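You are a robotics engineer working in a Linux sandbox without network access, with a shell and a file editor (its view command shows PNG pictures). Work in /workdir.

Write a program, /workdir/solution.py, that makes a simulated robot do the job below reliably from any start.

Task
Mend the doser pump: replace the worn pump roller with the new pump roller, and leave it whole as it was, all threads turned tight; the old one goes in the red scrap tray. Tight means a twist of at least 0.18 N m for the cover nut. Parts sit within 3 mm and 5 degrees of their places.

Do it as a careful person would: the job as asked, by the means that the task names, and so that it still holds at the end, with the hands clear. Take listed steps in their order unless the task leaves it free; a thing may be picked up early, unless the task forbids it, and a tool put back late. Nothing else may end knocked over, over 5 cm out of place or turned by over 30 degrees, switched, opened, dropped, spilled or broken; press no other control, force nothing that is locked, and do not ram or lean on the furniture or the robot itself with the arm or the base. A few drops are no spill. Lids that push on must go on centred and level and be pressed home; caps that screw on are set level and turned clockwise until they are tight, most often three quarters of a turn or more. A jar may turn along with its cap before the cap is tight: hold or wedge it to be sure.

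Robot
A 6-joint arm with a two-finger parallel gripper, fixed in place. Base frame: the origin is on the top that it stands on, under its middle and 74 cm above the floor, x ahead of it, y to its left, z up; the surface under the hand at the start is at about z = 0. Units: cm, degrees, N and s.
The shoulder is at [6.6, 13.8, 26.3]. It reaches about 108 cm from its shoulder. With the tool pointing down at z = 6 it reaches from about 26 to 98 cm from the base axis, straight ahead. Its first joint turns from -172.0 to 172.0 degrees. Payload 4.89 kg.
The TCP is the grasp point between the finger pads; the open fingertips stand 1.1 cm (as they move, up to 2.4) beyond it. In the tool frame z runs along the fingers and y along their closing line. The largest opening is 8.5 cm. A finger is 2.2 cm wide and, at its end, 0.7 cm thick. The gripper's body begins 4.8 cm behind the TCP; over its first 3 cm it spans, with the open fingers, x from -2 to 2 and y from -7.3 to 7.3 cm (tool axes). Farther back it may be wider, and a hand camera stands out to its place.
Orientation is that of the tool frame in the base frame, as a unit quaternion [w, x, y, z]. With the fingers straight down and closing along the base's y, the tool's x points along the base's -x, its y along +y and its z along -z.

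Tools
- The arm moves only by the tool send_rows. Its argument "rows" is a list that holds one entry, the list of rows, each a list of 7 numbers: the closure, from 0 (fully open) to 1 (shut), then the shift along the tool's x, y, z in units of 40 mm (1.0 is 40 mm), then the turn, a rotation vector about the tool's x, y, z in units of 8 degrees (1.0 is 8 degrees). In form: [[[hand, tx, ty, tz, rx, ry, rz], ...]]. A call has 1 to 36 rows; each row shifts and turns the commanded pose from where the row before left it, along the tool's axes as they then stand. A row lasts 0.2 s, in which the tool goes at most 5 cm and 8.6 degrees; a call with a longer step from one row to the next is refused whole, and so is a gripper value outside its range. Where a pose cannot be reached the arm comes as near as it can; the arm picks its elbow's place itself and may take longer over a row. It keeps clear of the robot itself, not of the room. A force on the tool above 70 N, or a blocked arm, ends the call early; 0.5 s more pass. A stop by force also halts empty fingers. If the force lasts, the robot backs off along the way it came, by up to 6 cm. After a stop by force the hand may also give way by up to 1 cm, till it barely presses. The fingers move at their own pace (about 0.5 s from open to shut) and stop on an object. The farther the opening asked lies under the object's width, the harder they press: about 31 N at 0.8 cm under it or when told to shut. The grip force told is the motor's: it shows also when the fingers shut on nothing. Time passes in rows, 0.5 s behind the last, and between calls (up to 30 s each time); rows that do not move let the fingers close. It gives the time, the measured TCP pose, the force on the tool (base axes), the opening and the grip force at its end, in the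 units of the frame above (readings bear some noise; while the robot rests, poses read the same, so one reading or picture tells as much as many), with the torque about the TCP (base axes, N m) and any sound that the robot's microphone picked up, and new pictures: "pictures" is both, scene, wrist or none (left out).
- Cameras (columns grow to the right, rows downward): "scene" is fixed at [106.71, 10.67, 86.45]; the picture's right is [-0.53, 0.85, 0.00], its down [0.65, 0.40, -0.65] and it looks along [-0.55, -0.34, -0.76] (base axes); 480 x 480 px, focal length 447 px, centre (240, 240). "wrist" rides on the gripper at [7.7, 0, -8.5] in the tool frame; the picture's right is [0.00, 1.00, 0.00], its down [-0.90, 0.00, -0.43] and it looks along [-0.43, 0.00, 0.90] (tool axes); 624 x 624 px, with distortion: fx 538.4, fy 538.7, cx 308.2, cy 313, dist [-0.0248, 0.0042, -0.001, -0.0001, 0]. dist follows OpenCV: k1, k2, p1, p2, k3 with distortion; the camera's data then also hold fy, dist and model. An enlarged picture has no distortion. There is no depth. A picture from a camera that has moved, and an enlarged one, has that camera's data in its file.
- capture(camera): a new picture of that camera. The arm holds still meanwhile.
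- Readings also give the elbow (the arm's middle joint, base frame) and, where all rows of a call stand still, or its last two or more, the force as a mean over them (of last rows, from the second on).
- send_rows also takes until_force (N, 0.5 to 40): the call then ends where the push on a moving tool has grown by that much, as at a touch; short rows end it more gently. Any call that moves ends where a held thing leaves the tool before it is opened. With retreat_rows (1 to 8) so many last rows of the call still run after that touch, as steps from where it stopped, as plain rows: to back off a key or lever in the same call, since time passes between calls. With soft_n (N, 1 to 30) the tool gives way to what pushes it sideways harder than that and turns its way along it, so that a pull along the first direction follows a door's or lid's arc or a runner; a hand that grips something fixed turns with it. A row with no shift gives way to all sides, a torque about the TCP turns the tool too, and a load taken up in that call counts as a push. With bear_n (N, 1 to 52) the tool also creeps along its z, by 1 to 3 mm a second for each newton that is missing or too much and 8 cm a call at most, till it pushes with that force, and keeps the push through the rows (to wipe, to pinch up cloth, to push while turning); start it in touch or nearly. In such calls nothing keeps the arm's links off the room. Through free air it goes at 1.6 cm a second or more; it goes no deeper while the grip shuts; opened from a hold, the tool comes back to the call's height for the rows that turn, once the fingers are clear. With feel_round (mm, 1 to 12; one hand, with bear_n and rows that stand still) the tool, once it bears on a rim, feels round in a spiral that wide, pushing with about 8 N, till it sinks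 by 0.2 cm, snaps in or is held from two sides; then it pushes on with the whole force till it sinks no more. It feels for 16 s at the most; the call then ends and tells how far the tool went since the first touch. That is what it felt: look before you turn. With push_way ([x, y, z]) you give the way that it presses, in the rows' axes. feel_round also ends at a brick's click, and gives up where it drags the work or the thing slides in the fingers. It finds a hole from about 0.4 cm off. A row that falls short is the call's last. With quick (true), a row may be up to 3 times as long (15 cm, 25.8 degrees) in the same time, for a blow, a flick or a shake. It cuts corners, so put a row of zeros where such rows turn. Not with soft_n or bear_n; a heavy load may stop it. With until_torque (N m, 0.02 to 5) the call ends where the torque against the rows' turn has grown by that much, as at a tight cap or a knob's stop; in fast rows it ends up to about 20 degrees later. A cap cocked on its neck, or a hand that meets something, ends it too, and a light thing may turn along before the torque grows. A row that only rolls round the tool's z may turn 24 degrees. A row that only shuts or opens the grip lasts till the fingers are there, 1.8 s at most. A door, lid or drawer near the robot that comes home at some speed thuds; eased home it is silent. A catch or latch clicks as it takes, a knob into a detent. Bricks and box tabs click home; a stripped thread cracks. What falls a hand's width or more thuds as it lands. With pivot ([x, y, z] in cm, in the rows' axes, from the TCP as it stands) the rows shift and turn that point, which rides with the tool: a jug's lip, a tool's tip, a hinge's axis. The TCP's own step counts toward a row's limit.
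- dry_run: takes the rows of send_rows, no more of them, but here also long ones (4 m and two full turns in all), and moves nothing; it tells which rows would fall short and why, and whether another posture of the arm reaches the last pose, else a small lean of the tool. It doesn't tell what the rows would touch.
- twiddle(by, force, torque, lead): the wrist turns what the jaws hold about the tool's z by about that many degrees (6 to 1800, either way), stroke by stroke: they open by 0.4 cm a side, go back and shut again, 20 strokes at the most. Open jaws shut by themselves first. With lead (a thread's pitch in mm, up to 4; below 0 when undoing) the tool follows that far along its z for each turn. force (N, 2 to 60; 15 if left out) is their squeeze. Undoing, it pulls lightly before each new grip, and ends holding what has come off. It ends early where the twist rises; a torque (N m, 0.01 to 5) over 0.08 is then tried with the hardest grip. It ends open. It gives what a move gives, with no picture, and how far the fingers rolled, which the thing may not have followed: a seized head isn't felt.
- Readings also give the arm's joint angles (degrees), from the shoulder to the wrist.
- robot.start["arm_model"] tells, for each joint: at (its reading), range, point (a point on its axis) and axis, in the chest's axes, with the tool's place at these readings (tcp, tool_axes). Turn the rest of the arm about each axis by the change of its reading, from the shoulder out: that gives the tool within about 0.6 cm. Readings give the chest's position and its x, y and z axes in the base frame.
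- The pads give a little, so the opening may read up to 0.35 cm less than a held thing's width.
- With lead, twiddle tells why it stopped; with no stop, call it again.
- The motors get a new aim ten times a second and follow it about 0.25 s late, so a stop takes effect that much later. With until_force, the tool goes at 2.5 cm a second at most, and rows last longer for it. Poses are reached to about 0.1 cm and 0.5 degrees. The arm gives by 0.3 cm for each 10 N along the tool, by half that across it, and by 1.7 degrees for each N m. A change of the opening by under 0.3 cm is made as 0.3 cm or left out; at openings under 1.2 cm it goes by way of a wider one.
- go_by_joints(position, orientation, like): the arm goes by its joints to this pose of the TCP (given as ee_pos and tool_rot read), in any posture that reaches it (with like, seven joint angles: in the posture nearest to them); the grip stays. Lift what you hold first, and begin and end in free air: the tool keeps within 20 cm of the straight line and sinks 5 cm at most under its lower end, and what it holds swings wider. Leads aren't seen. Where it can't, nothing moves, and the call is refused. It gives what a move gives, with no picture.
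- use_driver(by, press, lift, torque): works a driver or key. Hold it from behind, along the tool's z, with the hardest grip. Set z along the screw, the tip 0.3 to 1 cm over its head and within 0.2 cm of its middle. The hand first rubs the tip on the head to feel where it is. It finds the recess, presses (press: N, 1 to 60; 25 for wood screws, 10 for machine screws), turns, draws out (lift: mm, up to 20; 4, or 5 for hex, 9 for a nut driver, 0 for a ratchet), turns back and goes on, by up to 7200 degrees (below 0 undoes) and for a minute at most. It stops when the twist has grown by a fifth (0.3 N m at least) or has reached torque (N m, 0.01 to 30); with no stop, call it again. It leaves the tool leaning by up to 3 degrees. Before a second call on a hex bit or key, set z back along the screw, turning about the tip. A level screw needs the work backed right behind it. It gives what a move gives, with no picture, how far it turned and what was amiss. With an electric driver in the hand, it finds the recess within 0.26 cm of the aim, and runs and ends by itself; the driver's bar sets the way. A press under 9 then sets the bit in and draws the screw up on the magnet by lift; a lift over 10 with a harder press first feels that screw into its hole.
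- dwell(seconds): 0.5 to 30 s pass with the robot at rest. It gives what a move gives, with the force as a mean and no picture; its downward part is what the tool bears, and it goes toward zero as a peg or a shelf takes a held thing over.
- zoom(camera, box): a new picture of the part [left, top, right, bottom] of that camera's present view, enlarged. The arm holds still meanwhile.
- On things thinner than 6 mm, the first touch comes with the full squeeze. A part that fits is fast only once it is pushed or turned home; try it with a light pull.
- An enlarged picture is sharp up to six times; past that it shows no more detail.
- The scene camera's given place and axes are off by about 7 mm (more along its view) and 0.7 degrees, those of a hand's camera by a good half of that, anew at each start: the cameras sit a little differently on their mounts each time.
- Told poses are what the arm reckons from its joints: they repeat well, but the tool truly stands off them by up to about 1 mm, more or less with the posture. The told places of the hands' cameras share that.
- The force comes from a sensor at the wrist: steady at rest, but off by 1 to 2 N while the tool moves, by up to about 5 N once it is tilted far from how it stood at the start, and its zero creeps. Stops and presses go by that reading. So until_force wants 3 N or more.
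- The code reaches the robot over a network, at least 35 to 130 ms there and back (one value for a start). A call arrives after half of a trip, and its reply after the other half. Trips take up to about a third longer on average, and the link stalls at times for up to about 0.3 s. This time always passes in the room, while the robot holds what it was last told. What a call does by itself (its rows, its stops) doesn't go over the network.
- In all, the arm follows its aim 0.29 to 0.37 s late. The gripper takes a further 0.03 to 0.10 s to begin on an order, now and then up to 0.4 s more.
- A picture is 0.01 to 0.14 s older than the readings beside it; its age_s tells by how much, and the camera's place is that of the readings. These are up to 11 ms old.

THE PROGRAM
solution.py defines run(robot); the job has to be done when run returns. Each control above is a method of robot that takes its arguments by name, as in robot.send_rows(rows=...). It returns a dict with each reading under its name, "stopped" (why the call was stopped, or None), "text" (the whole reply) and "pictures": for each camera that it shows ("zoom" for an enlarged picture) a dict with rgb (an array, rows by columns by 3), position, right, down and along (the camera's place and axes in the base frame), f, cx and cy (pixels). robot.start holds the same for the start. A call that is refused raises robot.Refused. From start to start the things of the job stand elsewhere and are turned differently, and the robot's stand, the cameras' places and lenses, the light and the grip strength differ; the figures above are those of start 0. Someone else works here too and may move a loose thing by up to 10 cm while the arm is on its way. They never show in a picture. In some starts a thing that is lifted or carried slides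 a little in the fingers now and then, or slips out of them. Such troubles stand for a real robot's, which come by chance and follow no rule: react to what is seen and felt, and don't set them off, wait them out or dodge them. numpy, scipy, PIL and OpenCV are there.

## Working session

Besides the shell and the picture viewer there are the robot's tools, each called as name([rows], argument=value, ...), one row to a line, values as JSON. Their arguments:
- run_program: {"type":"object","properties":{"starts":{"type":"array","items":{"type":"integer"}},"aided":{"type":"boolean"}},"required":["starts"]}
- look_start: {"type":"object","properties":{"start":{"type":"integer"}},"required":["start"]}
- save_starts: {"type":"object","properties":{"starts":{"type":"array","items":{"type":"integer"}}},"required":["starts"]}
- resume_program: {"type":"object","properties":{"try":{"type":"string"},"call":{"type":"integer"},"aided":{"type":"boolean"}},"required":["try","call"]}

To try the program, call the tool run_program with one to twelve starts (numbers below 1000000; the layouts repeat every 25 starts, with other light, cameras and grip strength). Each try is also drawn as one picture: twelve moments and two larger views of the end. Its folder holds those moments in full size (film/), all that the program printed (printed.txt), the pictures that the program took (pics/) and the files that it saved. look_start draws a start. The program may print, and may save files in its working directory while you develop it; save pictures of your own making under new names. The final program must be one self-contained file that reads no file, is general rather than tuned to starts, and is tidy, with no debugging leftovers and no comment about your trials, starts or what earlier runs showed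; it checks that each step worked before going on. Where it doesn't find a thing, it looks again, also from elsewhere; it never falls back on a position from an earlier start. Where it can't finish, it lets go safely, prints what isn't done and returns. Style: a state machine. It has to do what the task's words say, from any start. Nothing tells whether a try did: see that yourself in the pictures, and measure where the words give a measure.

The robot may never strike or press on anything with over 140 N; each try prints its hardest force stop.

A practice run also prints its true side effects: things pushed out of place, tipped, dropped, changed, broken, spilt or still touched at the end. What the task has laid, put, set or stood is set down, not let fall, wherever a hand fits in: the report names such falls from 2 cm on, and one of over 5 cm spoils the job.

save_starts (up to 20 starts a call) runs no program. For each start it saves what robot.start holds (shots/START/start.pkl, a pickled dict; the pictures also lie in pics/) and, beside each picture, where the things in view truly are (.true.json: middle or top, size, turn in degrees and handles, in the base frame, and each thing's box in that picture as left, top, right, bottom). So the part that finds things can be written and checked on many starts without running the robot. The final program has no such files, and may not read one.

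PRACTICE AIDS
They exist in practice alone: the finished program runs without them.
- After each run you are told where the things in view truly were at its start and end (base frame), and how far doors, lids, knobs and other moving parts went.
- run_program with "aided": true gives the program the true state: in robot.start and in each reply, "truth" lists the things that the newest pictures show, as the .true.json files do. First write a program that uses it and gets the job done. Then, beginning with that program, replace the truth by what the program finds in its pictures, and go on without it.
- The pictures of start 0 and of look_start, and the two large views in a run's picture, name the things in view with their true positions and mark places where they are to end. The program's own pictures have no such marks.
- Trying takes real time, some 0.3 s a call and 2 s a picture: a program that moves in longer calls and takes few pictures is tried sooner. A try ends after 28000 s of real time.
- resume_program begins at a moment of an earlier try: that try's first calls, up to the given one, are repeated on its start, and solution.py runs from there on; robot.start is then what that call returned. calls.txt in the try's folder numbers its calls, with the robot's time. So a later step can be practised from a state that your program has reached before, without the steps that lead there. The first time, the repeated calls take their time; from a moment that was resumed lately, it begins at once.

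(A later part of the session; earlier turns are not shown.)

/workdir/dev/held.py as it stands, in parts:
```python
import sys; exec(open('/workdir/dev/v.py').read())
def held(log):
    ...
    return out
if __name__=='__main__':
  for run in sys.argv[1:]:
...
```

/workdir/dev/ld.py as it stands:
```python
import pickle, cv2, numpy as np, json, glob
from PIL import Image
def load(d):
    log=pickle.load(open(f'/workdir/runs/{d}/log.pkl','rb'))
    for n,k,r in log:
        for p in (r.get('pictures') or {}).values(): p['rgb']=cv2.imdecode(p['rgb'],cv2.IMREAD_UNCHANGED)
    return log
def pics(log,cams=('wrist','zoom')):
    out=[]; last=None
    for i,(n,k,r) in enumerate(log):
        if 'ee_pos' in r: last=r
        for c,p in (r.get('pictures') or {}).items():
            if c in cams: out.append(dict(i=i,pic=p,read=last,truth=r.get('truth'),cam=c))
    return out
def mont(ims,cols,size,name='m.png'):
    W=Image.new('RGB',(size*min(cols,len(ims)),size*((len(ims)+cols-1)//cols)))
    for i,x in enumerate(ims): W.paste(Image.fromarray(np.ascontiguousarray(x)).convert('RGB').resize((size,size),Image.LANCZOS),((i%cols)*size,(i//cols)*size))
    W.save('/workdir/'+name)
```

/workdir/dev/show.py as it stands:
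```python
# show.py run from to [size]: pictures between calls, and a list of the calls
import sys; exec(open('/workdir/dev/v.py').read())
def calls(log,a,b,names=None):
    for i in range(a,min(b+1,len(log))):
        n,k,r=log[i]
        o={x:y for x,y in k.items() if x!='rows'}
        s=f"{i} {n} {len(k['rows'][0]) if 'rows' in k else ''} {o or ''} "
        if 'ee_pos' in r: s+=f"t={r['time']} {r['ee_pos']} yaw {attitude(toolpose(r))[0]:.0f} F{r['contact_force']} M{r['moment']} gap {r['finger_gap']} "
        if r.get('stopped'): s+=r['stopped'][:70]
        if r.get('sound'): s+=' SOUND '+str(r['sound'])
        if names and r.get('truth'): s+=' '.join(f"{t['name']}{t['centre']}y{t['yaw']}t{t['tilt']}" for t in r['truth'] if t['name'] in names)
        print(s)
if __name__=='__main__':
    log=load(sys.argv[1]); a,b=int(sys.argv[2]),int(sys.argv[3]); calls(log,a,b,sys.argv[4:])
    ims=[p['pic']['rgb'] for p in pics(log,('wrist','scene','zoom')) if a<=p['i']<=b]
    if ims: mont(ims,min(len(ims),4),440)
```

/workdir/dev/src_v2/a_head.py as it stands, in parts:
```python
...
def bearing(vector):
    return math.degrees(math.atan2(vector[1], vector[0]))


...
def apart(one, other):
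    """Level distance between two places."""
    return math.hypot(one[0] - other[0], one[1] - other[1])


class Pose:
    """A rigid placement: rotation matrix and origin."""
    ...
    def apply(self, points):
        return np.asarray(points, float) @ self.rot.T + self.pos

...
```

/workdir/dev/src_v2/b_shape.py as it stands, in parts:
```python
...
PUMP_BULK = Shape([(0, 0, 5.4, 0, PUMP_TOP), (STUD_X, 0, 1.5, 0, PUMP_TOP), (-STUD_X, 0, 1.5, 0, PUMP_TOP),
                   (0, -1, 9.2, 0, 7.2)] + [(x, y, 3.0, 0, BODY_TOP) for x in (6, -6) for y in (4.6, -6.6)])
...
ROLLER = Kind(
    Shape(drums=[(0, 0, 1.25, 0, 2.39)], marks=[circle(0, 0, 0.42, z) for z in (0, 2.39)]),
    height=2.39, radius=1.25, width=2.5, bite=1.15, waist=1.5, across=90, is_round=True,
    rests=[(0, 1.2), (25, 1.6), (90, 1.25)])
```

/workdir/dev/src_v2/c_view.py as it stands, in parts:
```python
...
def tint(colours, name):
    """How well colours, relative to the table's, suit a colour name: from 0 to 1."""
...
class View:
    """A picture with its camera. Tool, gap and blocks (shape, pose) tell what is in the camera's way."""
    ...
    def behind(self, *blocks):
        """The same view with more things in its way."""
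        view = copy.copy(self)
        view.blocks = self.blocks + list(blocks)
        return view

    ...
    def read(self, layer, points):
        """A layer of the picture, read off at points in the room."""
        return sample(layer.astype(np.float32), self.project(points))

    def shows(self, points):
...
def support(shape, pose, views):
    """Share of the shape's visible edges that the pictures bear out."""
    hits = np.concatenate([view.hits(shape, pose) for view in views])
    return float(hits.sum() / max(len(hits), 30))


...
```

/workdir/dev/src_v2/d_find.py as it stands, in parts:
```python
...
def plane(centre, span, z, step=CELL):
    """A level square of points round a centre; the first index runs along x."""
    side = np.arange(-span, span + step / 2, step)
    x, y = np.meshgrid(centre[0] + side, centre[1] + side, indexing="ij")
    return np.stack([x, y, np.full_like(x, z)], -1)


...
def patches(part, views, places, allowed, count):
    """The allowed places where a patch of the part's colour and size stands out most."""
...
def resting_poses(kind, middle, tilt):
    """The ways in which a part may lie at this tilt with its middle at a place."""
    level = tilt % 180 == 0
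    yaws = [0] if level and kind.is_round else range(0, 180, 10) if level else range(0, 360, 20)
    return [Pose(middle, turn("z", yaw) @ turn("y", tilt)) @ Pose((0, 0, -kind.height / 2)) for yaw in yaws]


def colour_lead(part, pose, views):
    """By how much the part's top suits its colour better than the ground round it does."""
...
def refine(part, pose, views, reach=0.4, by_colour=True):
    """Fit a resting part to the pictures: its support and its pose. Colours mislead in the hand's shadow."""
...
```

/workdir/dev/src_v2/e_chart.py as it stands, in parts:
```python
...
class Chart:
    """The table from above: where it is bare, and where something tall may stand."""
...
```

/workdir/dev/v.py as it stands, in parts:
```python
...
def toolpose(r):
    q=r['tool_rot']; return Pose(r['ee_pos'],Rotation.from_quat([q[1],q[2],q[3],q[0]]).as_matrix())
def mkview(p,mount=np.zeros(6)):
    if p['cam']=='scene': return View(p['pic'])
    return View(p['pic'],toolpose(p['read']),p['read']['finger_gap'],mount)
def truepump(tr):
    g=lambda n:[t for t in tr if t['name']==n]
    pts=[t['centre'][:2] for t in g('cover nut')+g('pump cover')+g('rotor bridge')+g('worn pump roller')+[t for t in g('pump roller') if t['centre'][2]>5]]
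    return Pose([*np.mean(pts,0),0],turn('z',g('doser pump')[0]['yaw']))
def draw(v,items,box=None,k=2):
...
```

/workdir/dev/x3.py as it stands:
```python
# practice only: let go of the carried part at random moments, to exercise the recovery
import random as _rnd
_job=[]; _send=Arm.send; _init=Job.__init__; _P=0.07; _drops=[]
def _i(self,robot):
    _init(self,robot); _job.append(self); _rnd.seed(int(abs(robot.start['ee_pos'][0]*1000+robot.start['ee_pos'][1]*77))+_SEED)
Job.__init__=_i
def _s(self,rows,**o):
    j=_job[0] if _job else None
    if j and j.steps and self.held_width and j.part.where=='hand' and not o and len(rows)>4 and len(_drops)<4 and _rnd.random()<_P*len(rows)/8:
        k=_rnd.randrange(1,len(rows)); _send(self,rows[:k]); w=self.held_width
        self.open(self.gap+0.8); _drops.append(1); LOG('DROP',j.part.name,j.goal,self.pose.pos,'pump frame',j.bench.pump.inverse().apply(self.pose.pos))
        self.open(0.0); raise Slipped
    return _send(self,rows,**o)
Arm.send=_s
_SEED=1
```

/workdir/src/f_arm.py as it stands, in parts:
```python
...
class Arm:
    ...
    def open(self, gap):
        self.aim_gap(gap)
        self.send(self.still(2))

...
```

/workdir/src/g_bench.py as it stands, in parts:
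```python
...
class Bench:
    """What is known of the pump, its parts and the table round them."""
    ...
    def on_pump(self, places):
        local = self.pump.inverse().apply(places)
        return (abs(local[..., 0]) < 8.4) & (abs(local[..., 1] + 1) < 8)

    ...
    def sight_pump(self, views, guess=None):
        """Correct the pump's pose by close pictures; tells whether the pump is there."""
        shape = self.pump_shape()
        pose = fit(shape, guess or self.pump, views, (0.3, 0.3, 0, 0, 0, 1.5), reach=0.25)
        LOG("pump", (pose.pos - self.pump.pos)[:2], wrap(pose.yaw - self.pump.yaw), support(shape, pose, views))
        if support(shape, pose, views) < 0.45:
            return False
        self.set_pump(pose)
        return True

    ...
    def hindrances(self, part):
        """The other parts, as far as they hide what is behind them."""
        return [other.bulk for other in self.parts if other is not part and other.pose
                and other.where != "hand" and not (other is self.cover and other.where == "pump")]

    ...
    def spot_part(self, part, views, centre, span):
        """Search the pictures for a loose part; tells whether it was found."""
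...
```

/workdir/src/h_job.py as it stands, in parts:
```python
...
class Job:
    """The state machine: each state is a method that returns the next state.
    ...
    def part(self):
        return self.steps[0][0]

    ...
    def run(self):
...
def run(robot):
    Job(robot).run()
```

View /workdir/m.png

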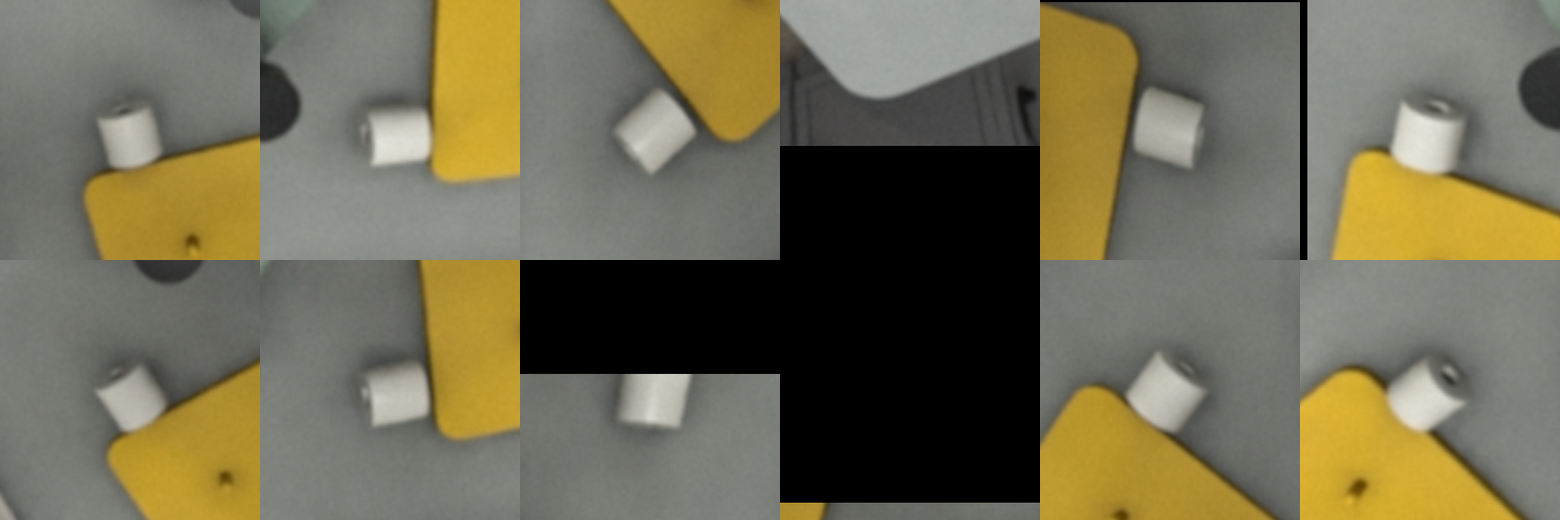

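```bash
cd /workdir; cp -r src dev/src_v3; cat > dev/replay.py <<'E'
# replay.py SRC EXTRA run...: rerun the program on a recorded log and dump each part search as a case
import sys,glob,pickle,os,copy as _c
sys.path.insert(0,'/workdir/dev'); from ld import *
src,extra,run_name=sys.argv[1:4]
code=''.join(open(f).read() for f in sorted(glob.glob(src+'/*.py')))+(open(extra).read() if extra!='-' else '')
exec(code)
def LOG(*a): pass
log=load(run_name)
class Fake:
    class Refused(Exception): pass
    def __init__(s): s.i=0; s.start=log[0][2]
    def __getattr__(s,n):
        def g(**k):
            s.i+=1
            if s.i>=len(log) or log[s.i][0]!=n: raise SystemExit(f'{run_name} diverged at {s.i} of {len(log)}')
            return log[s.i][2]
        return g
fake=Fake(); job=Job(fake); _look=Job.look
def look(self):
    v=_look(self); v.index=fake.i; return v
Job.look=look
_sp=Bench.spot_part; n=[0]
P=lambda p: None if p is None else (p.pos,p.rot)
def sp(self,part,views,centre,span):
    case=dict(run=run_name,call=fake.i,part=part.name,views=[v.index for v in views],centre=centre,span=span,mount=job.mount,cast=job.cast,pump=P(self.pump),tray=self.tray,
      survey=[v.index for v in job.survey_views],parts={p.name:(p.where,P(p.pose),p.seat) for p in self.parts})
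    r=_sp(self,part,views,centre,span); case['found']=P(part.pose) if r else None
    pickle.dump(case,open(f'/workdir/dev/cases/{run_name}_{fake.i}.pkl','wb')); n[0]+=1
    if n[0]>=9: raise SystemExit(run_name+' enough')
    return r
Bench.spot_part=sp
_plan=Job.plan
def plan(self): self.survey_views=self.views; return _plan(self)
Job.plan=plan
job.run()
E
mkdir -p dev/cases; ls runs/016_start7; ls runs/016_start7/pics | wc -l; du -sh runs; df -h /workdir | tail -1
(for s in 0 1 2 3 4 5; do python dev/replay.py dev/src_v3 dev/x3.py 016_start$s; done > /tmp/r1.txt 2>&1 &
 for s in 8 6 9 10 11; do python dev/replay.py dev/src_v3 dev/x3.py 016_start$s; done > /tmp/r2.txt 2>&1; wait); cat /tmp/r1.txt /tmp/r2.txt | grep -v "Not done"; ls dev/cases | wc -l
```

```text
calls.txt
film
film.png
pics
printed.txt
solution.py
trace.txt
8606
5.7G	runs
/dev/vda        252G  7.1G   75G   9% /
Not finished: the cover nut 2 could not be gripped.
The pump is mended.
The pump is mended.
Not finished: the worn roller could not be gripped.
016_start4 enough
The pump is mended.
Not finished: the new roller was not found.
016_start6 enough
016_start9 enough
016_start10 enough
The pump is mended.
64
```

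```bash
cd /workdir; grep -v -- '-- ' runs/016_start7/trace.txt | sed -n '/186 DROP/,+32p' | cut -c1-150; echo; grep -v -- '-- ' runs/016_start0/trace.txt | sed -n '/STEP rotor bridge loose/,+22p' | cut -c1-150;  grep -v -- '-- ' runs/016_start0/trace.txt | grep -B7 -A6 "does not go on" | cut -c1-150
```

```text
 186 DROP rotor bridge loose [72.65 -5.85 20.96] pump frame [-17.42 -11.19 20.96]
 187 retry rotor bridge keeps slipping from the fingers
 197 spotted rotor bridge 0.72 [[73.71 -5.26 0.16] 0.00] [0.72 0.31 0.20 0.00]
 201 examine 0.71 [-0.01 -0.04 -0.09] 0.00
 203 approach 0.59 [0.03 -0.03 -0.11] 0.00
 206 took 2.15 [-0.05 -0.05 -0.01] [1.10 0.00 0.00]
 211 held [0.71 0.58 0.58] [-0.10 0.08 0.06] [0.10 2.03 0.70]
 214 touch down False True [-0.03 0.02 -0.03] [0.50 -0.50 0.00]
 218 check 0.65 [0.03 0.05 -0.03] 0.00
 218 STEP worn roller tray
 222 pump [0.05 -0.03] -0.22 0.73
 222 brown 1.00 0.19
 224 pump [-0.04 0.02] 0.15 0.73
 227 took 2.48 [0.00 -0.05 0.01] [-0.30 -0.80 0.10]
 238 held [0.65 0.64 0.64] [-0.05 -0.03 0.10] [0.06 0.25 -0.00]
 238 tray [29.51 -23.80 0.40] 56 56
 241 touch down False True [0.02 -0.00 -0.13] [0.80 0.40 0.90]
 245 check 0.79 [0.06 -0.04 0.02] 0.00
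 245 STEP new roller pump
 249 examine 0.87 [0.01 -0.01 0.06] 0.00
 251 approach 0.76 [0.00 -0.01 -0.00] 0.00
 254 took 2.40 [-0.07 -0.01 -0.06] [0.40 0.10 0.40]
 259 held [0.71 0.49 0.75] [-0.03 0.08 0.16] [0.15 1.31 -0.00]
 259 pump [0.05 -0.06] 0.22 0.77
 261 seat -0.12 [0.02 -0.06 -0.12] [0.60 0.10 -0.70]
 265 pump [0.02 -0.01] -0.01 0.74
 265 check 0.77 [0.00 0.05 0.04] 0.58
 265 STEP rotor bridge pump
 269 examine 0.69 [0.03 0.14 0.03] 0.00
 271 approach 0.03 [-0.07 -0.16 -0.00] 0.00
 271 retry rotor bridge was not where it had been seen
 275 examine 0.03 [-0.05 -0.09 0.01] 0.00
 275 spotted rotor bridge 0.82 [[81.74 -1.42 0.01] 0.00] [0.82 0.00 0.00]

 176 STEP rotor bridge loose
 178 pump [0.01 -0.05] -0.02 0.78
 181 took 2.19 [-0.00 -0.06 0.08] [-2.90 -1.10 0.80]
 186 held [0.43 0.49 0.56] [0.37 -0.01 -0.43] [0.33 12.17 -3.37]
 189 touch down False True [0.00 -0.01 1.01] [-1.30 0.50 2.10]
 193 check 0.30 [-0.20 0.07 -0.09] 0.00
 193 retry rotor bridge does not stand where it was put
 193 STEP rotor bridge loose
 197 examine 0.50 [-0.11 0.08 -0.44] 0.00
 197 spotted rotor bridge 0.77 [[47.11 -1.17 0.08] 0.00] [0.77 0.36 0.00 0.00]
 199 approach 0.81 [0.01 0.02 -0.09] 0.00
 202 took 2.19 [0.08 -0.05 0.06] [0.20 -0.10 0.80]
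 203 retry rotor bridge keeps slipping from the fingers
 213 spotted rotor bridge 0.76 [[46.13 -1.16 0.04] 0.00] [0.76 0.37 0.35 0.00]
 217 examine 0.75 [-0.01 -0.03 -0.00] 0.00
 219 approach 0.84 [-0.00 0.01 -0.05] 0.00
 222 took 2.19 [-0.05 0.05 -0.02] [0.30 -0.30 0.50]
 227 held [0.77 0.77 0.65] [-0.07 0.06 0.05] [0.10 -0.38 0.32]
 230 touch down False True [0.04 0.02 -0.08] [0.10 -0.30 0.90]
 234 check 0.88 [-0.03 -0.01 0.05] 0.00
 234 STEP worn roller tray
 238 pump [0.02 0.03] -0.10 0.82
 238 brown 1.00 0.01
 330 took 2.57 [0.02 -0.05 0.04] [0.10 0.00 0.80]
 335 held [0.60 0.50 0.46] [-0.05 -0.07 0.13] [-0.16 -0.45 -0.00]
 335 pump [0.04 0.00] -0.06 0.61
 337 seat 1.04 [-0.02 -0.05 1.64] [-0.30 -0.90 0.00]
 339 felt settle 0.43 [-0.09 -0.04 1.03] [3.90 -0.60 3.30] None
 340 felt feel_round 0.43 [-0.07 -0.05 1.03] [-0.60 -0.70 1.00] stopped in row 3: it sank and bears again, or is held from two sides; the commanded po
 341 felt feel_round 0.44 [-0.13 -0.07 1.04] [-0.80 -0.40 0.80] stopped in row 3: it sank and bears again, or is held from two sides; the commanded po
 342 retry cover nut 1 does not go on
 346 held [0.78 0.77 0.78] [-0.07 -0.02 0.33] [-0.05 -0.80 -0.00]
 346 pump [-0.16 -0.03] -0.96 0.70
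 348 seat 0.10 [-0.04 -0.05 0.70] [-0.80 -0.30 0.90]
 353 stroke 300.47 False [47.11 -20.08 13.22] [0.00 -0.10 3.50]
 358 stroke 600.36 False [47.16 -20.09 13.10] [-0.40 -1.20 0.60]
 363 stroke 900.60 False [47.13 -20.08 13.00] [-0.60 0.40 3.20]
```

```bash
cd /workdir; grep -v -- '-- ' runs/016_start7/trace.txt | sed -n '/275 spotted/,+22p' | cut -c1-150; rm -rf runs/016_start7/pics; python dev/show.py 016_start0 181 203 'rotor bridge' | grep -v "^1[89][0-9] capture" | cut -c1-200
```

```text
 275 spotted rotor bridge 0.82 [[81.74 -1.42 0.01] 0.00] [0.82 0.00 0.00]
 277 approach 0.65 [-0.03 -0.08 -0.07] 0.00
 280 took 2.15 [0.04 -0.01 0.03] [0.80 0.00 0.70]
 285 held [0.65 0.61 0.61] [-0.05 0.08 0.07] [0.09 1.64 0.91]
 288 touch down False True [0.09 -0.01 -0.11] [0.20 0.20 -0.20]
 292 check 0.62 [0.02 0.08 0.04] 0.00
 292 STEP rotor bridge pump
 296 examine 0.64 [0.03 0.16 0.14] 0.00
 298 approach 0.64 [-0.00 0.06 -0.09] 0.00
 301 took 2.20 [0.01 0.03 0.05] [1.00 -0.10 0.80]
 306 held [0.72 0.73 0.67] [0.01 -0.08 0.03] [-0.08 3.50 0.12]
 309 touch down False True [0.01 0.04 -0.02] [1.20 0.30 -0.10]
 313 check 0.60 [-0.01 -0.04 -0.04] 0.00
 313 STEP rotor bridge pump
 317 examine 0.72 [-0.03 -0.08 0.01] 0.00
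 319 approach 0.63 [-0.03 -0.08 -0.06] 0.00
 322 took 2.15 [-0.02 0.03 0.05] [1.30 0.40 0.60]
 327 held [0.65 0.55 0.54] [-0.04 0.08 0.03] [0.11 1.76 0.91]
 330 touch down False True [0.11 -0.06 -0.05] [0.80 0.20 -0.10]
 334 check 0.63 [-0.02 0.07 -0.01] 0.00
 334 STEP rotor bridge pump
 338 examine 0.69 [0.01 0.17 0.08] 0.00
 340 approach 0.63 [0.00 0.05 -0.06] 0.00
181 send_rows 2  t=385.7 [54.1, -19.3, 11.79] yaw -82 F[-2.9, -1.1, 0.8] M[0.04, 0.02, -0.01] gap 2.19 rotor bridge[54.0, -19.2, 9.7]y-172.0t0
182 send_rows 9 {'until_force': 40.0} t=388.1 [54.15, -19.25, 15.42] yaw -82 F[-0.2, -0.3, -0.3] M[0.05, -0.06, -0.02] gap 2.19 rotor bridge[54.1, -19.2, 13.3]y-172.0t0
183 send_rows 21  t=393.0 [47.23, -1.27, 12.25] yaw 10 F[0.1, -0.4, 0.4] M[0.05, -0.01, -0.01] gap 2.16 rotor bridge[47.1, -1.3, 10.1]y-73.0t1
185 send_rows 8  t=395.3 [47.25, -1.23, 8.18] yaw 10 F[-0.1, -0.3, 0.2] M[0.05, -0.05, -0.01] gap 2.16 rotor bridge[47.2, -1.2, 6.1]y-72.0t0
187 send_rows 4  t=397.3 [47.0, -1.3, 6.78] yaw 6 F[-0.2, 0.5, -0.4] M[-0.05, -0.06, -0.02] gap 2.16 rotor bridge[47.3, -1.2, 4.7]y-77.0t12
188 send_rows 7 {'until_force': 5.0} t=399.3 [47.02, -1.31, 3.81] yaw 7 F[-0.1, 0.4, -0.6] M[-0.04, -0.06, -0.02] gap 2.16 rotor bridge[47.4, -1.2, 1.7]y-76.0t12
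189 send_rows 15 {'until_force': 3.0} t=400.3 [47.02, -1.31, 3.8] yaw 7 F[-1.3, 0.5, 2.1] M[-0.03, 0.02, -0.03] gap 2.16 stopped in row 2: the force on the tool changed by as much as was askerotor bri
190 send_rows 2  t=401.5 [47.02, -1.31, 3.8] yaw 7 F[-0.2, 0.5, -0.3] M[-0.05, -0.07, -0.02] gap 3.35 rotor bridge[46.9, -1.2, 1.1]y-74.0t0
191 send_rows 4  t=403.0 [47.02, -1.33, 7.33] yaw 7 F[-0.6, 0.6, -1.1] M[-0.07, -0.14, -0.03] gap 3.35 rotor bridge[46.9, -1.2, 1.1]y-74.0t0
192 send_rows 2  t=404.2 [47.02, -1.33, 7.32] yaw 7 F[-0.6, 0.6, -0.9] M[-0.06, -0.13, -0.03] gap 6.56 rotor bridge[46.9, -1.2, 1.1]y-74.0t0
194 send_rows 16  t=408.2 [47.15, -1.26, 20.95] yaw 54 F[-0.1, -0.3, 0.6] M[0.03, -0.03, -0.01] gap 6.56 rotor bridge[46.9, -1.2, 1.1]y-74.0t0
196 send_rows 9  t=410.8 [47.16, -1.27, 20.94] yaw -95 F[-0.2, -0.2, 0.6] M[0.04, -0.07, -0.01] gap 6.56 rotor bridge[46.9, -1.2, 1.1]y-74.0t0
198 send_rows 23  t=420.6 [47.11, -1.09, 7.25] yaw 16 F[-0.1, -0.3, 0.6] M[0.06, -0.04, 0.0] gap 6.56 rotor bridge[46.9, -1.2, 1.1]y-74.0t0
200 send_rows 3  t=421.9 [47.08, -1.19, 5.71] yaw 16 F[0.1, -0.5, 0.3] M[0.06, 0.01, 0.0] gap 3.43 rotor bridge[46.9, -1.2, 1.1]y-74.0t0
201 send_rows 10 {'until_force': 5.0} t=424.6 [47.2, -1.21, 3.16] yaw 16 F[0.0, 0.0, 0.2] M[-0.01, -0.02, 0.0] gap 3.43 rotor bridge[46.9, -1.2, 1.1]y-74.0t0
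202 send_rows 2  t=425.9 [47.2, -1.21, 3.17] yaw 16 F[0.2, -0.1, 0.8] M[0.0, 0.0, 0.0] gap 2.19 rotor bridge[46.9, -1.3, 1.1]y-74.0t0
203 send_rows 9 {'until_force': 40.0} t=428.0 [47.14, -1.18, 6.67] yaw 16 F[-0.2, -0.3, -0.1] M[0.05, -0.05, -0.02] gap 0.0 stopped in row 9: the held thing left the tool; the commanded pose is rotor 
```

View /workdir/m.png

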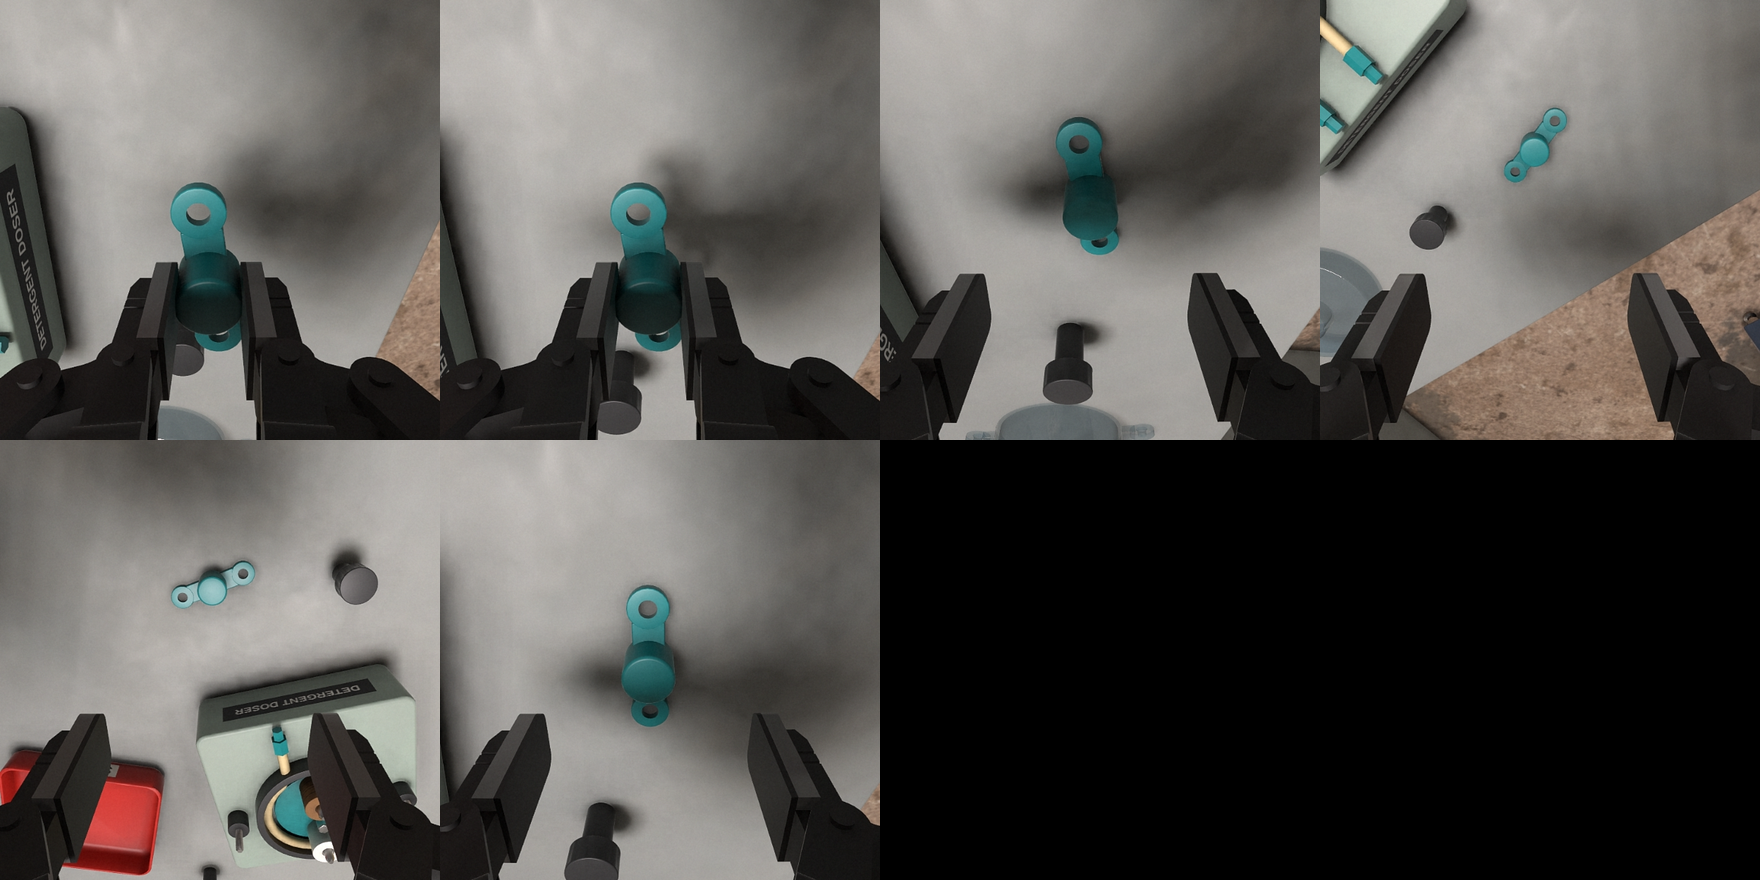

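```bash
cd /workdir; cat > dev/cases.py <<'E'
exec(open('/workdir/dev/v.py').read())
import time,os
LOG=lambda *a:None
NAMES={'cover nut 1':'cover nut','cover nut 2':'cover nut','cover':'pump cover','rotor bridge':'rotor bridge','worn roller':'worn pump roller','new roller':'pump roller'}
_logs={}; _charts={}
def getlog(r):
    if r not in _logs:
        _logs.clear(); _logs[r]=load(r)
    return _logs[r]
def view_at(log,i,c):
    j=i
    while 'ee_pos' not in log[j][2]: j-=1
    r=log[j][2]; return View(log[i][2]['pictures']['wrist'],toolpose(r),r['finger_gap'],c['mount'],c['cast'])
def build(f):
    c=pickle.load(open(f,'rb')); log=getlog(c['run']); b=Bench(); b.pump=Pose(*c['pump']); b.tray=c['tray']
    if c['run'] not in _charts: _charts[c['run']]=Chart([view_at(log,i,c) for i in c['survey']],b.pump)
    b.chart=_charts[c['run']]
    for p in b.parts:
        w,po,seat=c['parts'][p.name]; p.where=w; p.pose=po and Pose(*po); p.seat=seat
    part=[p for p in b.parts if p.name==c['part']][0]; b.in_work=part
    views=[view_at(log,i,c) for i in c['views']]
    tr={}
    for i in c['views']:
        for t in log[i][2].get('truth') or []:
            if t['name']==NAMES[part.name]: tr[tuple(np.round(t['centre'],0))]=t
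    others=[p.pose.apply((0,0,p.kind.height/2)) for p in b.parts if p is not part and p.pose and NAMES.get(p.name,'pump roller')==NAMES[part.name]]
    tr=[t for t in tr.values() if all(np.linalg.norm(o-t['centre'])>1 for o in others)]
    return c,b,part,views,tr
def files(pat='*'):
    return sorted(glob.glob(f'/workdir/dev/cases/{pat}.pkl'),key=lambda f:(f.rsplit('_',1)[0],int(f.rsplit('_',1)[1][:-4])))
def evaluate(f,verbose=True):
    c,b,part,views,tr=build(f); t=time.time(); got=[]
    global LOG
    LOG=lambda *a: got.append(a)
    ok=b.spot_part(part,views,c['centre'],c['span']); dt=time.time()-t
    mid=part.pose.apply((0,0,part.kind.height/2)) if ok else None
    err=min([np.linalg.norm(mid-x['centre']) for x in tr],default=99) if ok else None
    T=tr and min(tr,key=lambda x:np.linalg.norm(np.array(x['centre'])-(mid if ok else c['centre'])))
    near=T and apart(T['centre'],c['centre'])<c['span']
    tag='ok  ' if ok and err<0.45 and (abs(part.pose.tilt-T['tilt'])<12 or part.kind is ROLLER and abs(180-part.pose.tilt-T['tilt'])<12) else 'BAD ' if ok else 'MISS' if near else 'none'
    sc=[g for g in got if g[0]=='spotted'][-1][-1]
    if verbose or tag in('BAD ','MISS'): print(tag,os.path.basename(f)[:-4],part.name,f'n{len(views)} z{views[0].tool.pos[2]:.0f}',np.round(sc[:3],2),f'err {err:.2f} tilt {part.pose.tilt:.0f}' if ok else '','| true',T and (T['centre'],T['tilt']),f'{dt:.0f}s',flush=True)
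    return tag
if __name__=='__main__':
    fs=files(sys.argv[1] if len(sys.argv)>1 else '*')
    if len(sys.argv)>3:
        runs=sorted({f.rsplit('_',1)[0] for f in fs}); fs=[f for f in fs if runs.index(f.rsplit('_',1)[0])%2==int(sys.argv[3])]
    from collections import Counter
    print(Counter(evaluate(f,len(sys.argv)>2 and sys.argv[2]=='v') for f in fs))
E
export OMP_NUM_THREADS=1 OPENBLAS_NUM_THREADS=1; (python dev/cases.py '*' v 0 > /tmp/c0.txt 2>&1 & python dev/cases.py '*' v 1 > /tmp/c1.txt 2>&1; wait); cat /tmp/c0.txt /tmp/c1.txt | sed 's/016_start//'
```

```text
ok   0_22 new roller n6 z45 [1.   0.48 0.13] err 0.33 tilt 0 | true ([78.2, -17.8, 2.0], 0) 10s
ok   0_155 cover n5 z30 [0.72 0.71 0.45] err 0.21 tilt 0 | true ([53.9, -19.3, 9.4], 0) 5s
ok   0_197 rotor bridge n2 z21 [0.77 0.36 0.  ] err 0.21 tilt 0 | true ([46.9, -1.2, 1.1], 0) 4s
ok   0_213 rotor bridge n5 z30 [0.76 0.37 0.35] err 0.23 tilt 0 | true ([45.9, -1.2, 1.1], 0) 10s
ok   0_418 cover nut 2 n5 z30 [0.82 0.48 0.47] err 0.21 tilt 80 | true ([57.6, -11.6, 6.9], 79) 21s
ok   10_22 new roller n6 z45 [0.96 0.25 0.15] err 0.19 tilt 0 | true ([71.4, -30.8, 2.0], 0) 10s
ok   10_172 rotor bridge n5 z30 [0.78 0.47 0.2 ] err 0.16 tilt 0 | true ([72.8, 0.1, 1.1], 0) 10s
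ok   10_216 worn roller n5 z30 [0.91 0.66 0.64] err 0.20 tilt 0 | true ([35.3, -21.6, 1.6], 0) 16s
ok   10_241 worn roller n5 z30 [0.75 0.5  0.45] err 0.10 tilt 89 | true ([15.5, 2.6, 1.2], 90) 15s
MISS 10_245 worn roller n2 z21 [0.34 0.   0.  ]  | true ([15.5, 2.6, 1.2], 90) 1s
ok   10_255 worn roller n5 z30 [0.76 0.57 0.46] err 0.10 tilt 89 | true ([15.5, 2.6, 1.2], 90) 8s
MISS 10_259 worn roller n2 z21 [0. 0.]  | true ([15.5, 2.6, 1.2], 90) 0s
ok   10_269 worn roller n5 z30 [0.79 0.66 0.42] err 0.13 tilt 88 | true ([15.5, 2.6, 1.2], 90) 8s
MISS 10_273 worn roller n2 z21 [0.05 0.   0.  ]  | true ([15.5, 2.6, 1.2], 90) 1s
ok   2_22 new roller n6 z45 [0.9 0.  0. ] err 0.24 tilt 0 | true ([60.4, -3.3, 1.2], 0) 8s
ok   2_197 worn roller n5 z30 [0.97 0.53 0.49] err 0.19 tilt 0 | true ([30.3, -21.0, 1.6], 0) 21s
ok   2_269 rotor bridge n5 z30 [0.71 0.7  0.33] err 0.18 tilt 0 | true ([55.5, -32.5, 9.7], 0) 6s
ok   2_332 cover nut 1 n5 z30 [0.87 0.84 0.41] err 0.15 tilt 80 | true ([60.6, -25.1, 6.9], 79) 27s
ok   2_381 cover nut 1 n5 z30 [0.88 0.81 0.45] err 0.23 tilt 0 | true ([51.3, -11.9, 1.9], 0) 25s
ok   4_22 new roller n6 z45 [0.96 0.13 0.12] err 0.16 tilt 0 | true ([66.3, -27.9, 1.2], 0) 14s
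ok   4_242 rotor bridge n5 z30 [0.7  0.69 0.41] err 0.12 tilt 0 | true ([55.0, -14.2, 9.7], 0) 6s
MISS 4_266 rotor bridge n5 z30 [0.32 0.28 0.23]  | true ([55.0, -14.3, 9.5], 0) 5s
MISS 4_276 rotor bridge n5 z45 [0.41 0.37 0.37]  | true ([55.0, -14.3, 9.5], 0) 5s
MISS 4_286 rotor bridge n5 z45 [0.41 0.39 0.3 ]  | true ([55.0, -14.3, 9.5], 0) 4s
ok   4_296 rotor bridge n5 z45 [0.51 0.44 0.4 ] err 0.13 tilt 0 | true ([55.0, -14.3, 9.5], 0) 5s
MISS 4_300 rotor bridge n2 z21 [0.36 0.29 0.23]  | true ([55.0, -14.3, 9.5], 0) 2s
BAD  4_310 rotor bridge n5 z30 [0.51 0.36 0.28] err 1.76 tilt 180 | true ([55.0, -14.3, 9.5], 0) 7s
MISS 4_314 rotor bridge n2 z21 [0.34 0.27 0.23]  | true ([55.0, -14.3, 9.5], 0) 2s
ok   6_22 new roller n6 z45 [0.97 0.37 0.17] err 0.04 tilt 0 | true ([35.3, 13.3, 2.0], 0) 13s
ok   6_244 rotor bridge n5 z30 [0.72 0.72 0.46] err 0.15 tilt 0 | true ([45.5, -4.9, 9.7], 0) 7s
BAD  6_371 cover nut 2 n5 z30 [0.51 0.39 0.36] err 5.98 tilt 77 | true ([47.5, 1.1, 7.7], 112) 22s
MISS 6_375 cover nut 2 n2 z21 [0.48 0.45 0.41]  | true ([47.5, 1.1, 7.7], 112) 12s
MISS 6_385 cover nut 2 n5 z30 [0.47 0.41 0.36]  | true ([47.5, 1.1, 7.7], 112) 22s
MISS 6_395 cover nut 2 n5 z45 [0.46 0.44 0.43]  | true ([47.5, 1.1, 7.7], 112) 30s
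MISS 6_405 cover nut 2 n5 z45 [0.43 0.4  0.39]  | true ([47.5, 1.1, 7.7], 112) 24s
MISS 6_415 cover nut 2 n5 z45 [0.47 0.42 0.4 ]  | true ([47.5, 1.1, 7.7], 112) 21s
BAD  6_425 cover nut 2 n5 z45 [0.52 0.52 0.49] err 0.58 tilt 73 | true ([47.5, 1.1, 7.7], 112) 18s
ok   9_22 new roller n6 z45 [0.91 0.37 0.23] err 0.12 tilt 0 | true ([48.7, -1.8, 1.2], 0) 13s
none 9_172 rotor bridge n5 z30 [0.25 0.21 0.2 ]  | true ([83.9, -12.7, 1.1], 90) 5s
MISS 9_182 rotor bridge n5 z45 [0.48 0.33 0.31]  | true ([83.9, -12.7, 1.1], 90) 7s
MISS 9_192 rotor bridge n5 z45 [0.46 0.3  0.  ]  | true ([83.9, -12.7, 1.1], 90) 9s
BAD  9_202 rotor bridge n5 z45 [0.57 0.39 0.36] err 0.53 tilt 89 | true ([83.9, -12.7, 1.1], 90) 6s
MISS 9_206 rotor bridge n2 z21 [0.32 0.   0.  ]  | true ([83.9, -12.7, 1.1], 90) 3s
MISS 9_216 rotor bridge n5 z30 [0.38 0.   0.  ]  | true ([83.9, -12.7, 1.1], 90) 8s
MISS 9_226 rotor bridge n5 z45 [0.46 0.34 0.33]  | true ([83.9, -12.7, 1.1], 90) 7s
MISS 9_236 rotor bridge n5 z45 [0.47 0.39 0.27]  | true ([83.9, -12.7, 1.1], 90) 8s
Counter({'ok  ': 22, 'MISS': 19, 'BAD ': 4, 'none': 1})
ok   1_22 new roller n6 z45 [0.89 0.2  0.  ] err 0.15 tilt 0 | true ([52.7, -6.7, 1.2], 0) 10s
ok   1_193 worn roller n5 z30 [0.97 0.5  0.45] err 0.18 tilt 0 | true ([28.1, -23.7, 1.6], 0) 17s
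ok   1_263 rotor bridge n5 z30 [0.64 0.33 0.31] err 0.12 tilt 89 | true ([55.3, -7.9, 1.1], 90) 13s
ok   1_287 rotor bridge n5 z30 [0.72 0.37 0.2 ] err 0.16 tilt 91 | true ([40.3, -19.6, 1.1], 90) 11s
ok   1_363 cover nut 1 n2 z21 [0.86 0.15 0.05] err 0.22 tilt 180 | true ([76.4, -5.9, 1.9], 180) 8s
ok   11_22 new roller n6 z45 [0.91 0.42 0.19] err 0.12 tilt 0 | true ([33.5, 3.7, 1.2], 0) 11s
ok   11_220 new roller n5 z30 [0.86 0.34 0.28] err 0.13 tilt 0 | true ([37.2, 1.8, 1.2], 0) 26s
ok   3_22 new roller n6 z45 [1.   0.47 0.25] err 0.17 tilt 0 | true ([25.1, 22.7, 2.0], 0) 11s
ok   3_197 worn roller n5 z30 [0.8  0.45 0.42] err 0.17 tilt 89 | true ([53.2, -25.6, 1.6], 90) 17s
ok   3_220 worn roller n5 z30 [0.73 0.42 0.4 ] err 0.19 tilt 90 | true ([51.0, -25.9, 1.6], 90) 20s
ok   5_22 new roller n6 z45 [0.84 0.26 0.09] err 0.22 tilt 0 | true ([55.1, -28.3, 1.2], 0) 13s
ok   5_174 rotor bridge n5 z30 [0.73 0.37 0.21] err 0.21 tilt 0 | true ([74.2, 0.3, 1.1], 0) 11s
ok   5_267 rotor bridge n5 z30 [0.67 0.67 0.37] err 0.14 tilt 0 | true ([58.0, -14.0, 9.7], 0) 5s
MISS 8_22 new roller n6 z45 [0.47 0.27 0.26]  | true ([43.2, 6.9, 1.2], 90) 9s
MISS 8_32 new roller n5 z45 [0.29 0.28 0.22]  | true ([43.2, 6.9, 1.2], 90) 8s
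MISS 8_42 new roller n5 z45 [0. 0. 0.]  | true ([43.2, 6.9, 1.2], 90) 13s
MISS 8_52 new roller n5 z45 [0.4  0.31 0.28]  | true ([43.2, 6.9, 1.2], 90) 10s
MISS 8_62 new roller n5 z45 [0. 0. 0.]  | true ([43.2, 6.9, 1.2], 90) 10s
Counter({'ok  ': 13, 'MISS': 5})
```

```bash
cd /workdir; cat > /tmp/a.py <<'E'
__name__='x'; exec(open('/workdir/dev/cases.py').read())
ims=[]
for n in (22,32,42,52):
    c,b,part,views,tr=build(f'/workdir/dev/cases/016_start8_{n}.pkl')
    T=np.array((43.2,6.9,1.2))
    print(n,'tall',b.chart.read(b.chart.to_tall,T),'shown',[int(v.behind((PUMP_BULK,b.pump)).shows(T[None])[0]) for v in views])
    vs=[v.behind(*b.hindrances(part)).behind((PUMP_BULK,b.pump)) for v in views]
    places=plane(c['centre'],c['span'],0.4+0.7*2.39)
    print(' patches',patches(part,vs,places,(~b.on_pump(places))&(b.chart.read(b.chart.to_tall,places)>0),5)[:,:2].tolist())
    best=max((refine(part,p,vs,by_colour=False) for p in resting_poses(ROLLER,T,90)),key=lambda e:e[0])
    print(' at truth',best[0],best[1].apply((0,0,1.2)),best[1].tilt,bearing(best[1].axis),'lead',colour_lead(part,best[1],vs),[round(support(ROLLER.shape,best[1],[v]),2) for v in vs])
    if n==22:
        ims=[draw(v,[(ROLLER.shape,best[1])],(T,3),k=6) for v in vs if v.shows(T[None])[0]]
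        ims+= [np.uint8(255*np.dstack([tint(v.colours,'white')]*3)) for v in vs[:1]]
mont(ims,6,300)
E
python /tmp/a.py
```

```text
22 tall -1.8027756377319946 shown [1, 1, 1, 0, 1, 1]
 patches [[7.576941308676446, -22.3728165224429], [15.076941308676446, 5.6271834775571], [16.076941308676446, 29.1271834775571], [19.076941308676446, 32.1271834775571], [22.076941308676446, 35.1271834775571]]
 at truth 0.658241166182975 [43.208  7.025  1.177] 88.15738495812452 140.23091493651737 lead 0.40095090866088867 [0.68, 0.54, 0.93, 0.0, 0.7, 0.74]
32 tall -1.8027756377319946 shown [1, 1, 1, 0, 1]
 patches [[10.576941308676446, -24.8728165224429], [15.076941308676446, 5.6271834775571], [84.07694130867645, 6.6271834775571], [17.576941308676446, 30.6271834775571], [35.076941308676446, -49.3728165224429]]
 at truth 0.6660757240498919 [43.22   7.035  1.192] 87.67530977785364 140.5644576369464 lead 0.4168245494365692 [0.66, 0.62, 0.93, 0.0, 0.72]
42 tall -1.8027756377319946 shown [1, 0, 0, 0, 1]
 patches [[100.07694130867645, -8.3728165224429], [103.07694130867645, -11.3728165224429], [95.57694130867645, -3.8728165224429], [97.57694130867645, -5.8728165224429], [108.07694130867645, -16.3728165224429]]
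 at truth 0.7265194235642257 [43.282  6.911  1.194] 90.80987047930608 -39.40921822291932 lead 0.41455623507499695 [0.82, 0.0, 0.0, 0.67, 0.8]
52 tall -1.8027756377319946 shown [1, 1, 1, 1, 1]
 patches [[12.756681400003977, -26.207045956174323], [78.25668140000397, 4.792954043825677], [18.756681400003977, -32.207045956174326], [81.75668140000397, 4.792954043825677], [15.256681400003977, 6.292954043825677]]
 at truth 0.7646551724137931 [43.281  6.947  1.316] 84.5803056007681 -37.335524153714324 lead 0.4249257743358612 [0.63, 0.95, 0.81, 0.83, 0.88]
```

View /workdir/m.png

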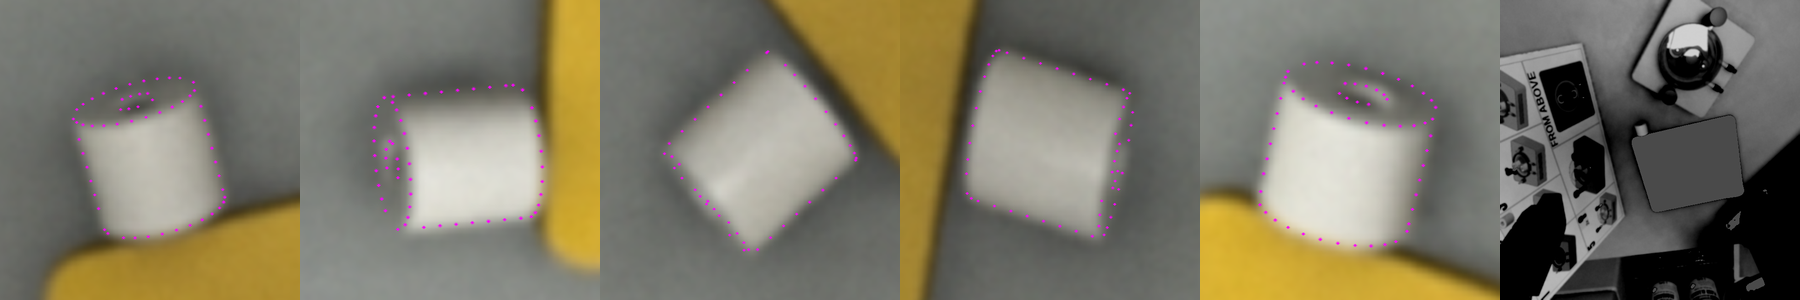

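```bash
cd /workdir; grep -v -- '-- ' runs/016_start0/trace.txt | sed -n '/418 spotted/,+14p' | cut -c1-120;  grep -v -- '-- ' runs/016_start10/trace.txt | sed -n '/216 spotted/,+14p' | cut -c1-120; cat > /tmp/a.py <<'E'
exec(open('/workdir/dev/v.py').read())
ims=[]
for run,call,T in (('016_start0',422,(57.6,-11.6,6.9)),('016_start0',424,(57.6,-11.6,6.9)),('016_start4',300,(55,-14.3,9.5)),('016_start4',298,(55,-14.3,9.5)),('016_start6',375,(47.5,1.1,7.7)),('016_start6',373,(47.5,1.1,7.7)),('016_start9',204,(83.9,-12.7,1.1)),('016_start9',206,(83.9,-12.7,1.1)),('016_start10',220,(35.3,-21.6,1.6)),('016_start10',222,(35.3,-21.6,1.6))):
    p=[p for p in pics(load(run),('wrist',)) if p['i']==call][0]
    ims.append(draw(mkview(p),[],(T,6),k=2))
mont(ims,5,330)
E
python /tmp/a.py
```

```text
 418 spotted cover nut 2 0.82 [[57.66 -13.41 6.66] 79.58] [0.82 0.48 0.47 0.45]
 422 examine 0.78 [-0.01 -0.01 -0.06] 78.75
 424 approach 0.87 [-0.00 -0.02 -0.02] 78.77
 426 missed stopped [0.08 -0.02 0.59] 3.81
 428 retry cover nut 2 could not be gripped
 428 STEP cover nut 2 pump
 432 examine 0.77 [0.01 0.02 0.03] 78.62
 434 approach 0.89 [-0.03 -0.03 -0.01] 78.80
 436 missed stopped [0.12 -0.03 0.54] 3.83
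 438 retry cover nut 2 could not be gripped
 438 STEP cover nut 2 pump
 442 examine 0.76 [0.02 0.02 0.01] 78.35
 444 approach 0.89 [-0.01 -0.04 -0.03] 78.76
 446 missed stopped [-0.00 -0.01 0.63] 3.83
 448 retry cover nut 2 could not be gripped
 216 spotted worn roller 0.91 [[35.17 -21.66 0.27] 0.00] [0.91 0.66 0.64 0.40]
 220 examine 0.88 [0.02 0.03 0.10] 0.00
 222 approach 0.87 [-0.00 -0.06 -0.04] 0.00
 225 took 2.59 [0.01 -0.02 0.00] [-1.40 0.70 1.40]
 230 DROP worn roller tray [28.78 -23.76 25.12] pump frame [24.96 17.41 25.12]
 231 retry worn roller keeps slipping from the fingers
 241 spotted worn roller 0.75 [[16.65 2.09 1.23] 89.08] [0.75 0.50 0.45 0.33]
 245 examine -0.05 [0.00 0.00 0.00] 89.08
 245 spotted worn roller 0 None [0.34 0.00 0.00]
 245 retry worn roller was not found
 255 spotted worn roller 0.76 [[14.39 3.00 1.25] 91.42] [0.76 0.57 0.46 0.22]
 259 examine -0.05 [0.00 0.00 0.00] 88.58
 259 spotted worn roller 0 None [0.00 0.00]
 259 retry worn roller was not found
 269 spotted worn roller 0.79 [[14.32 2.99 1.20] 91.65] [0.79 0.66 0.42 0.17]
```

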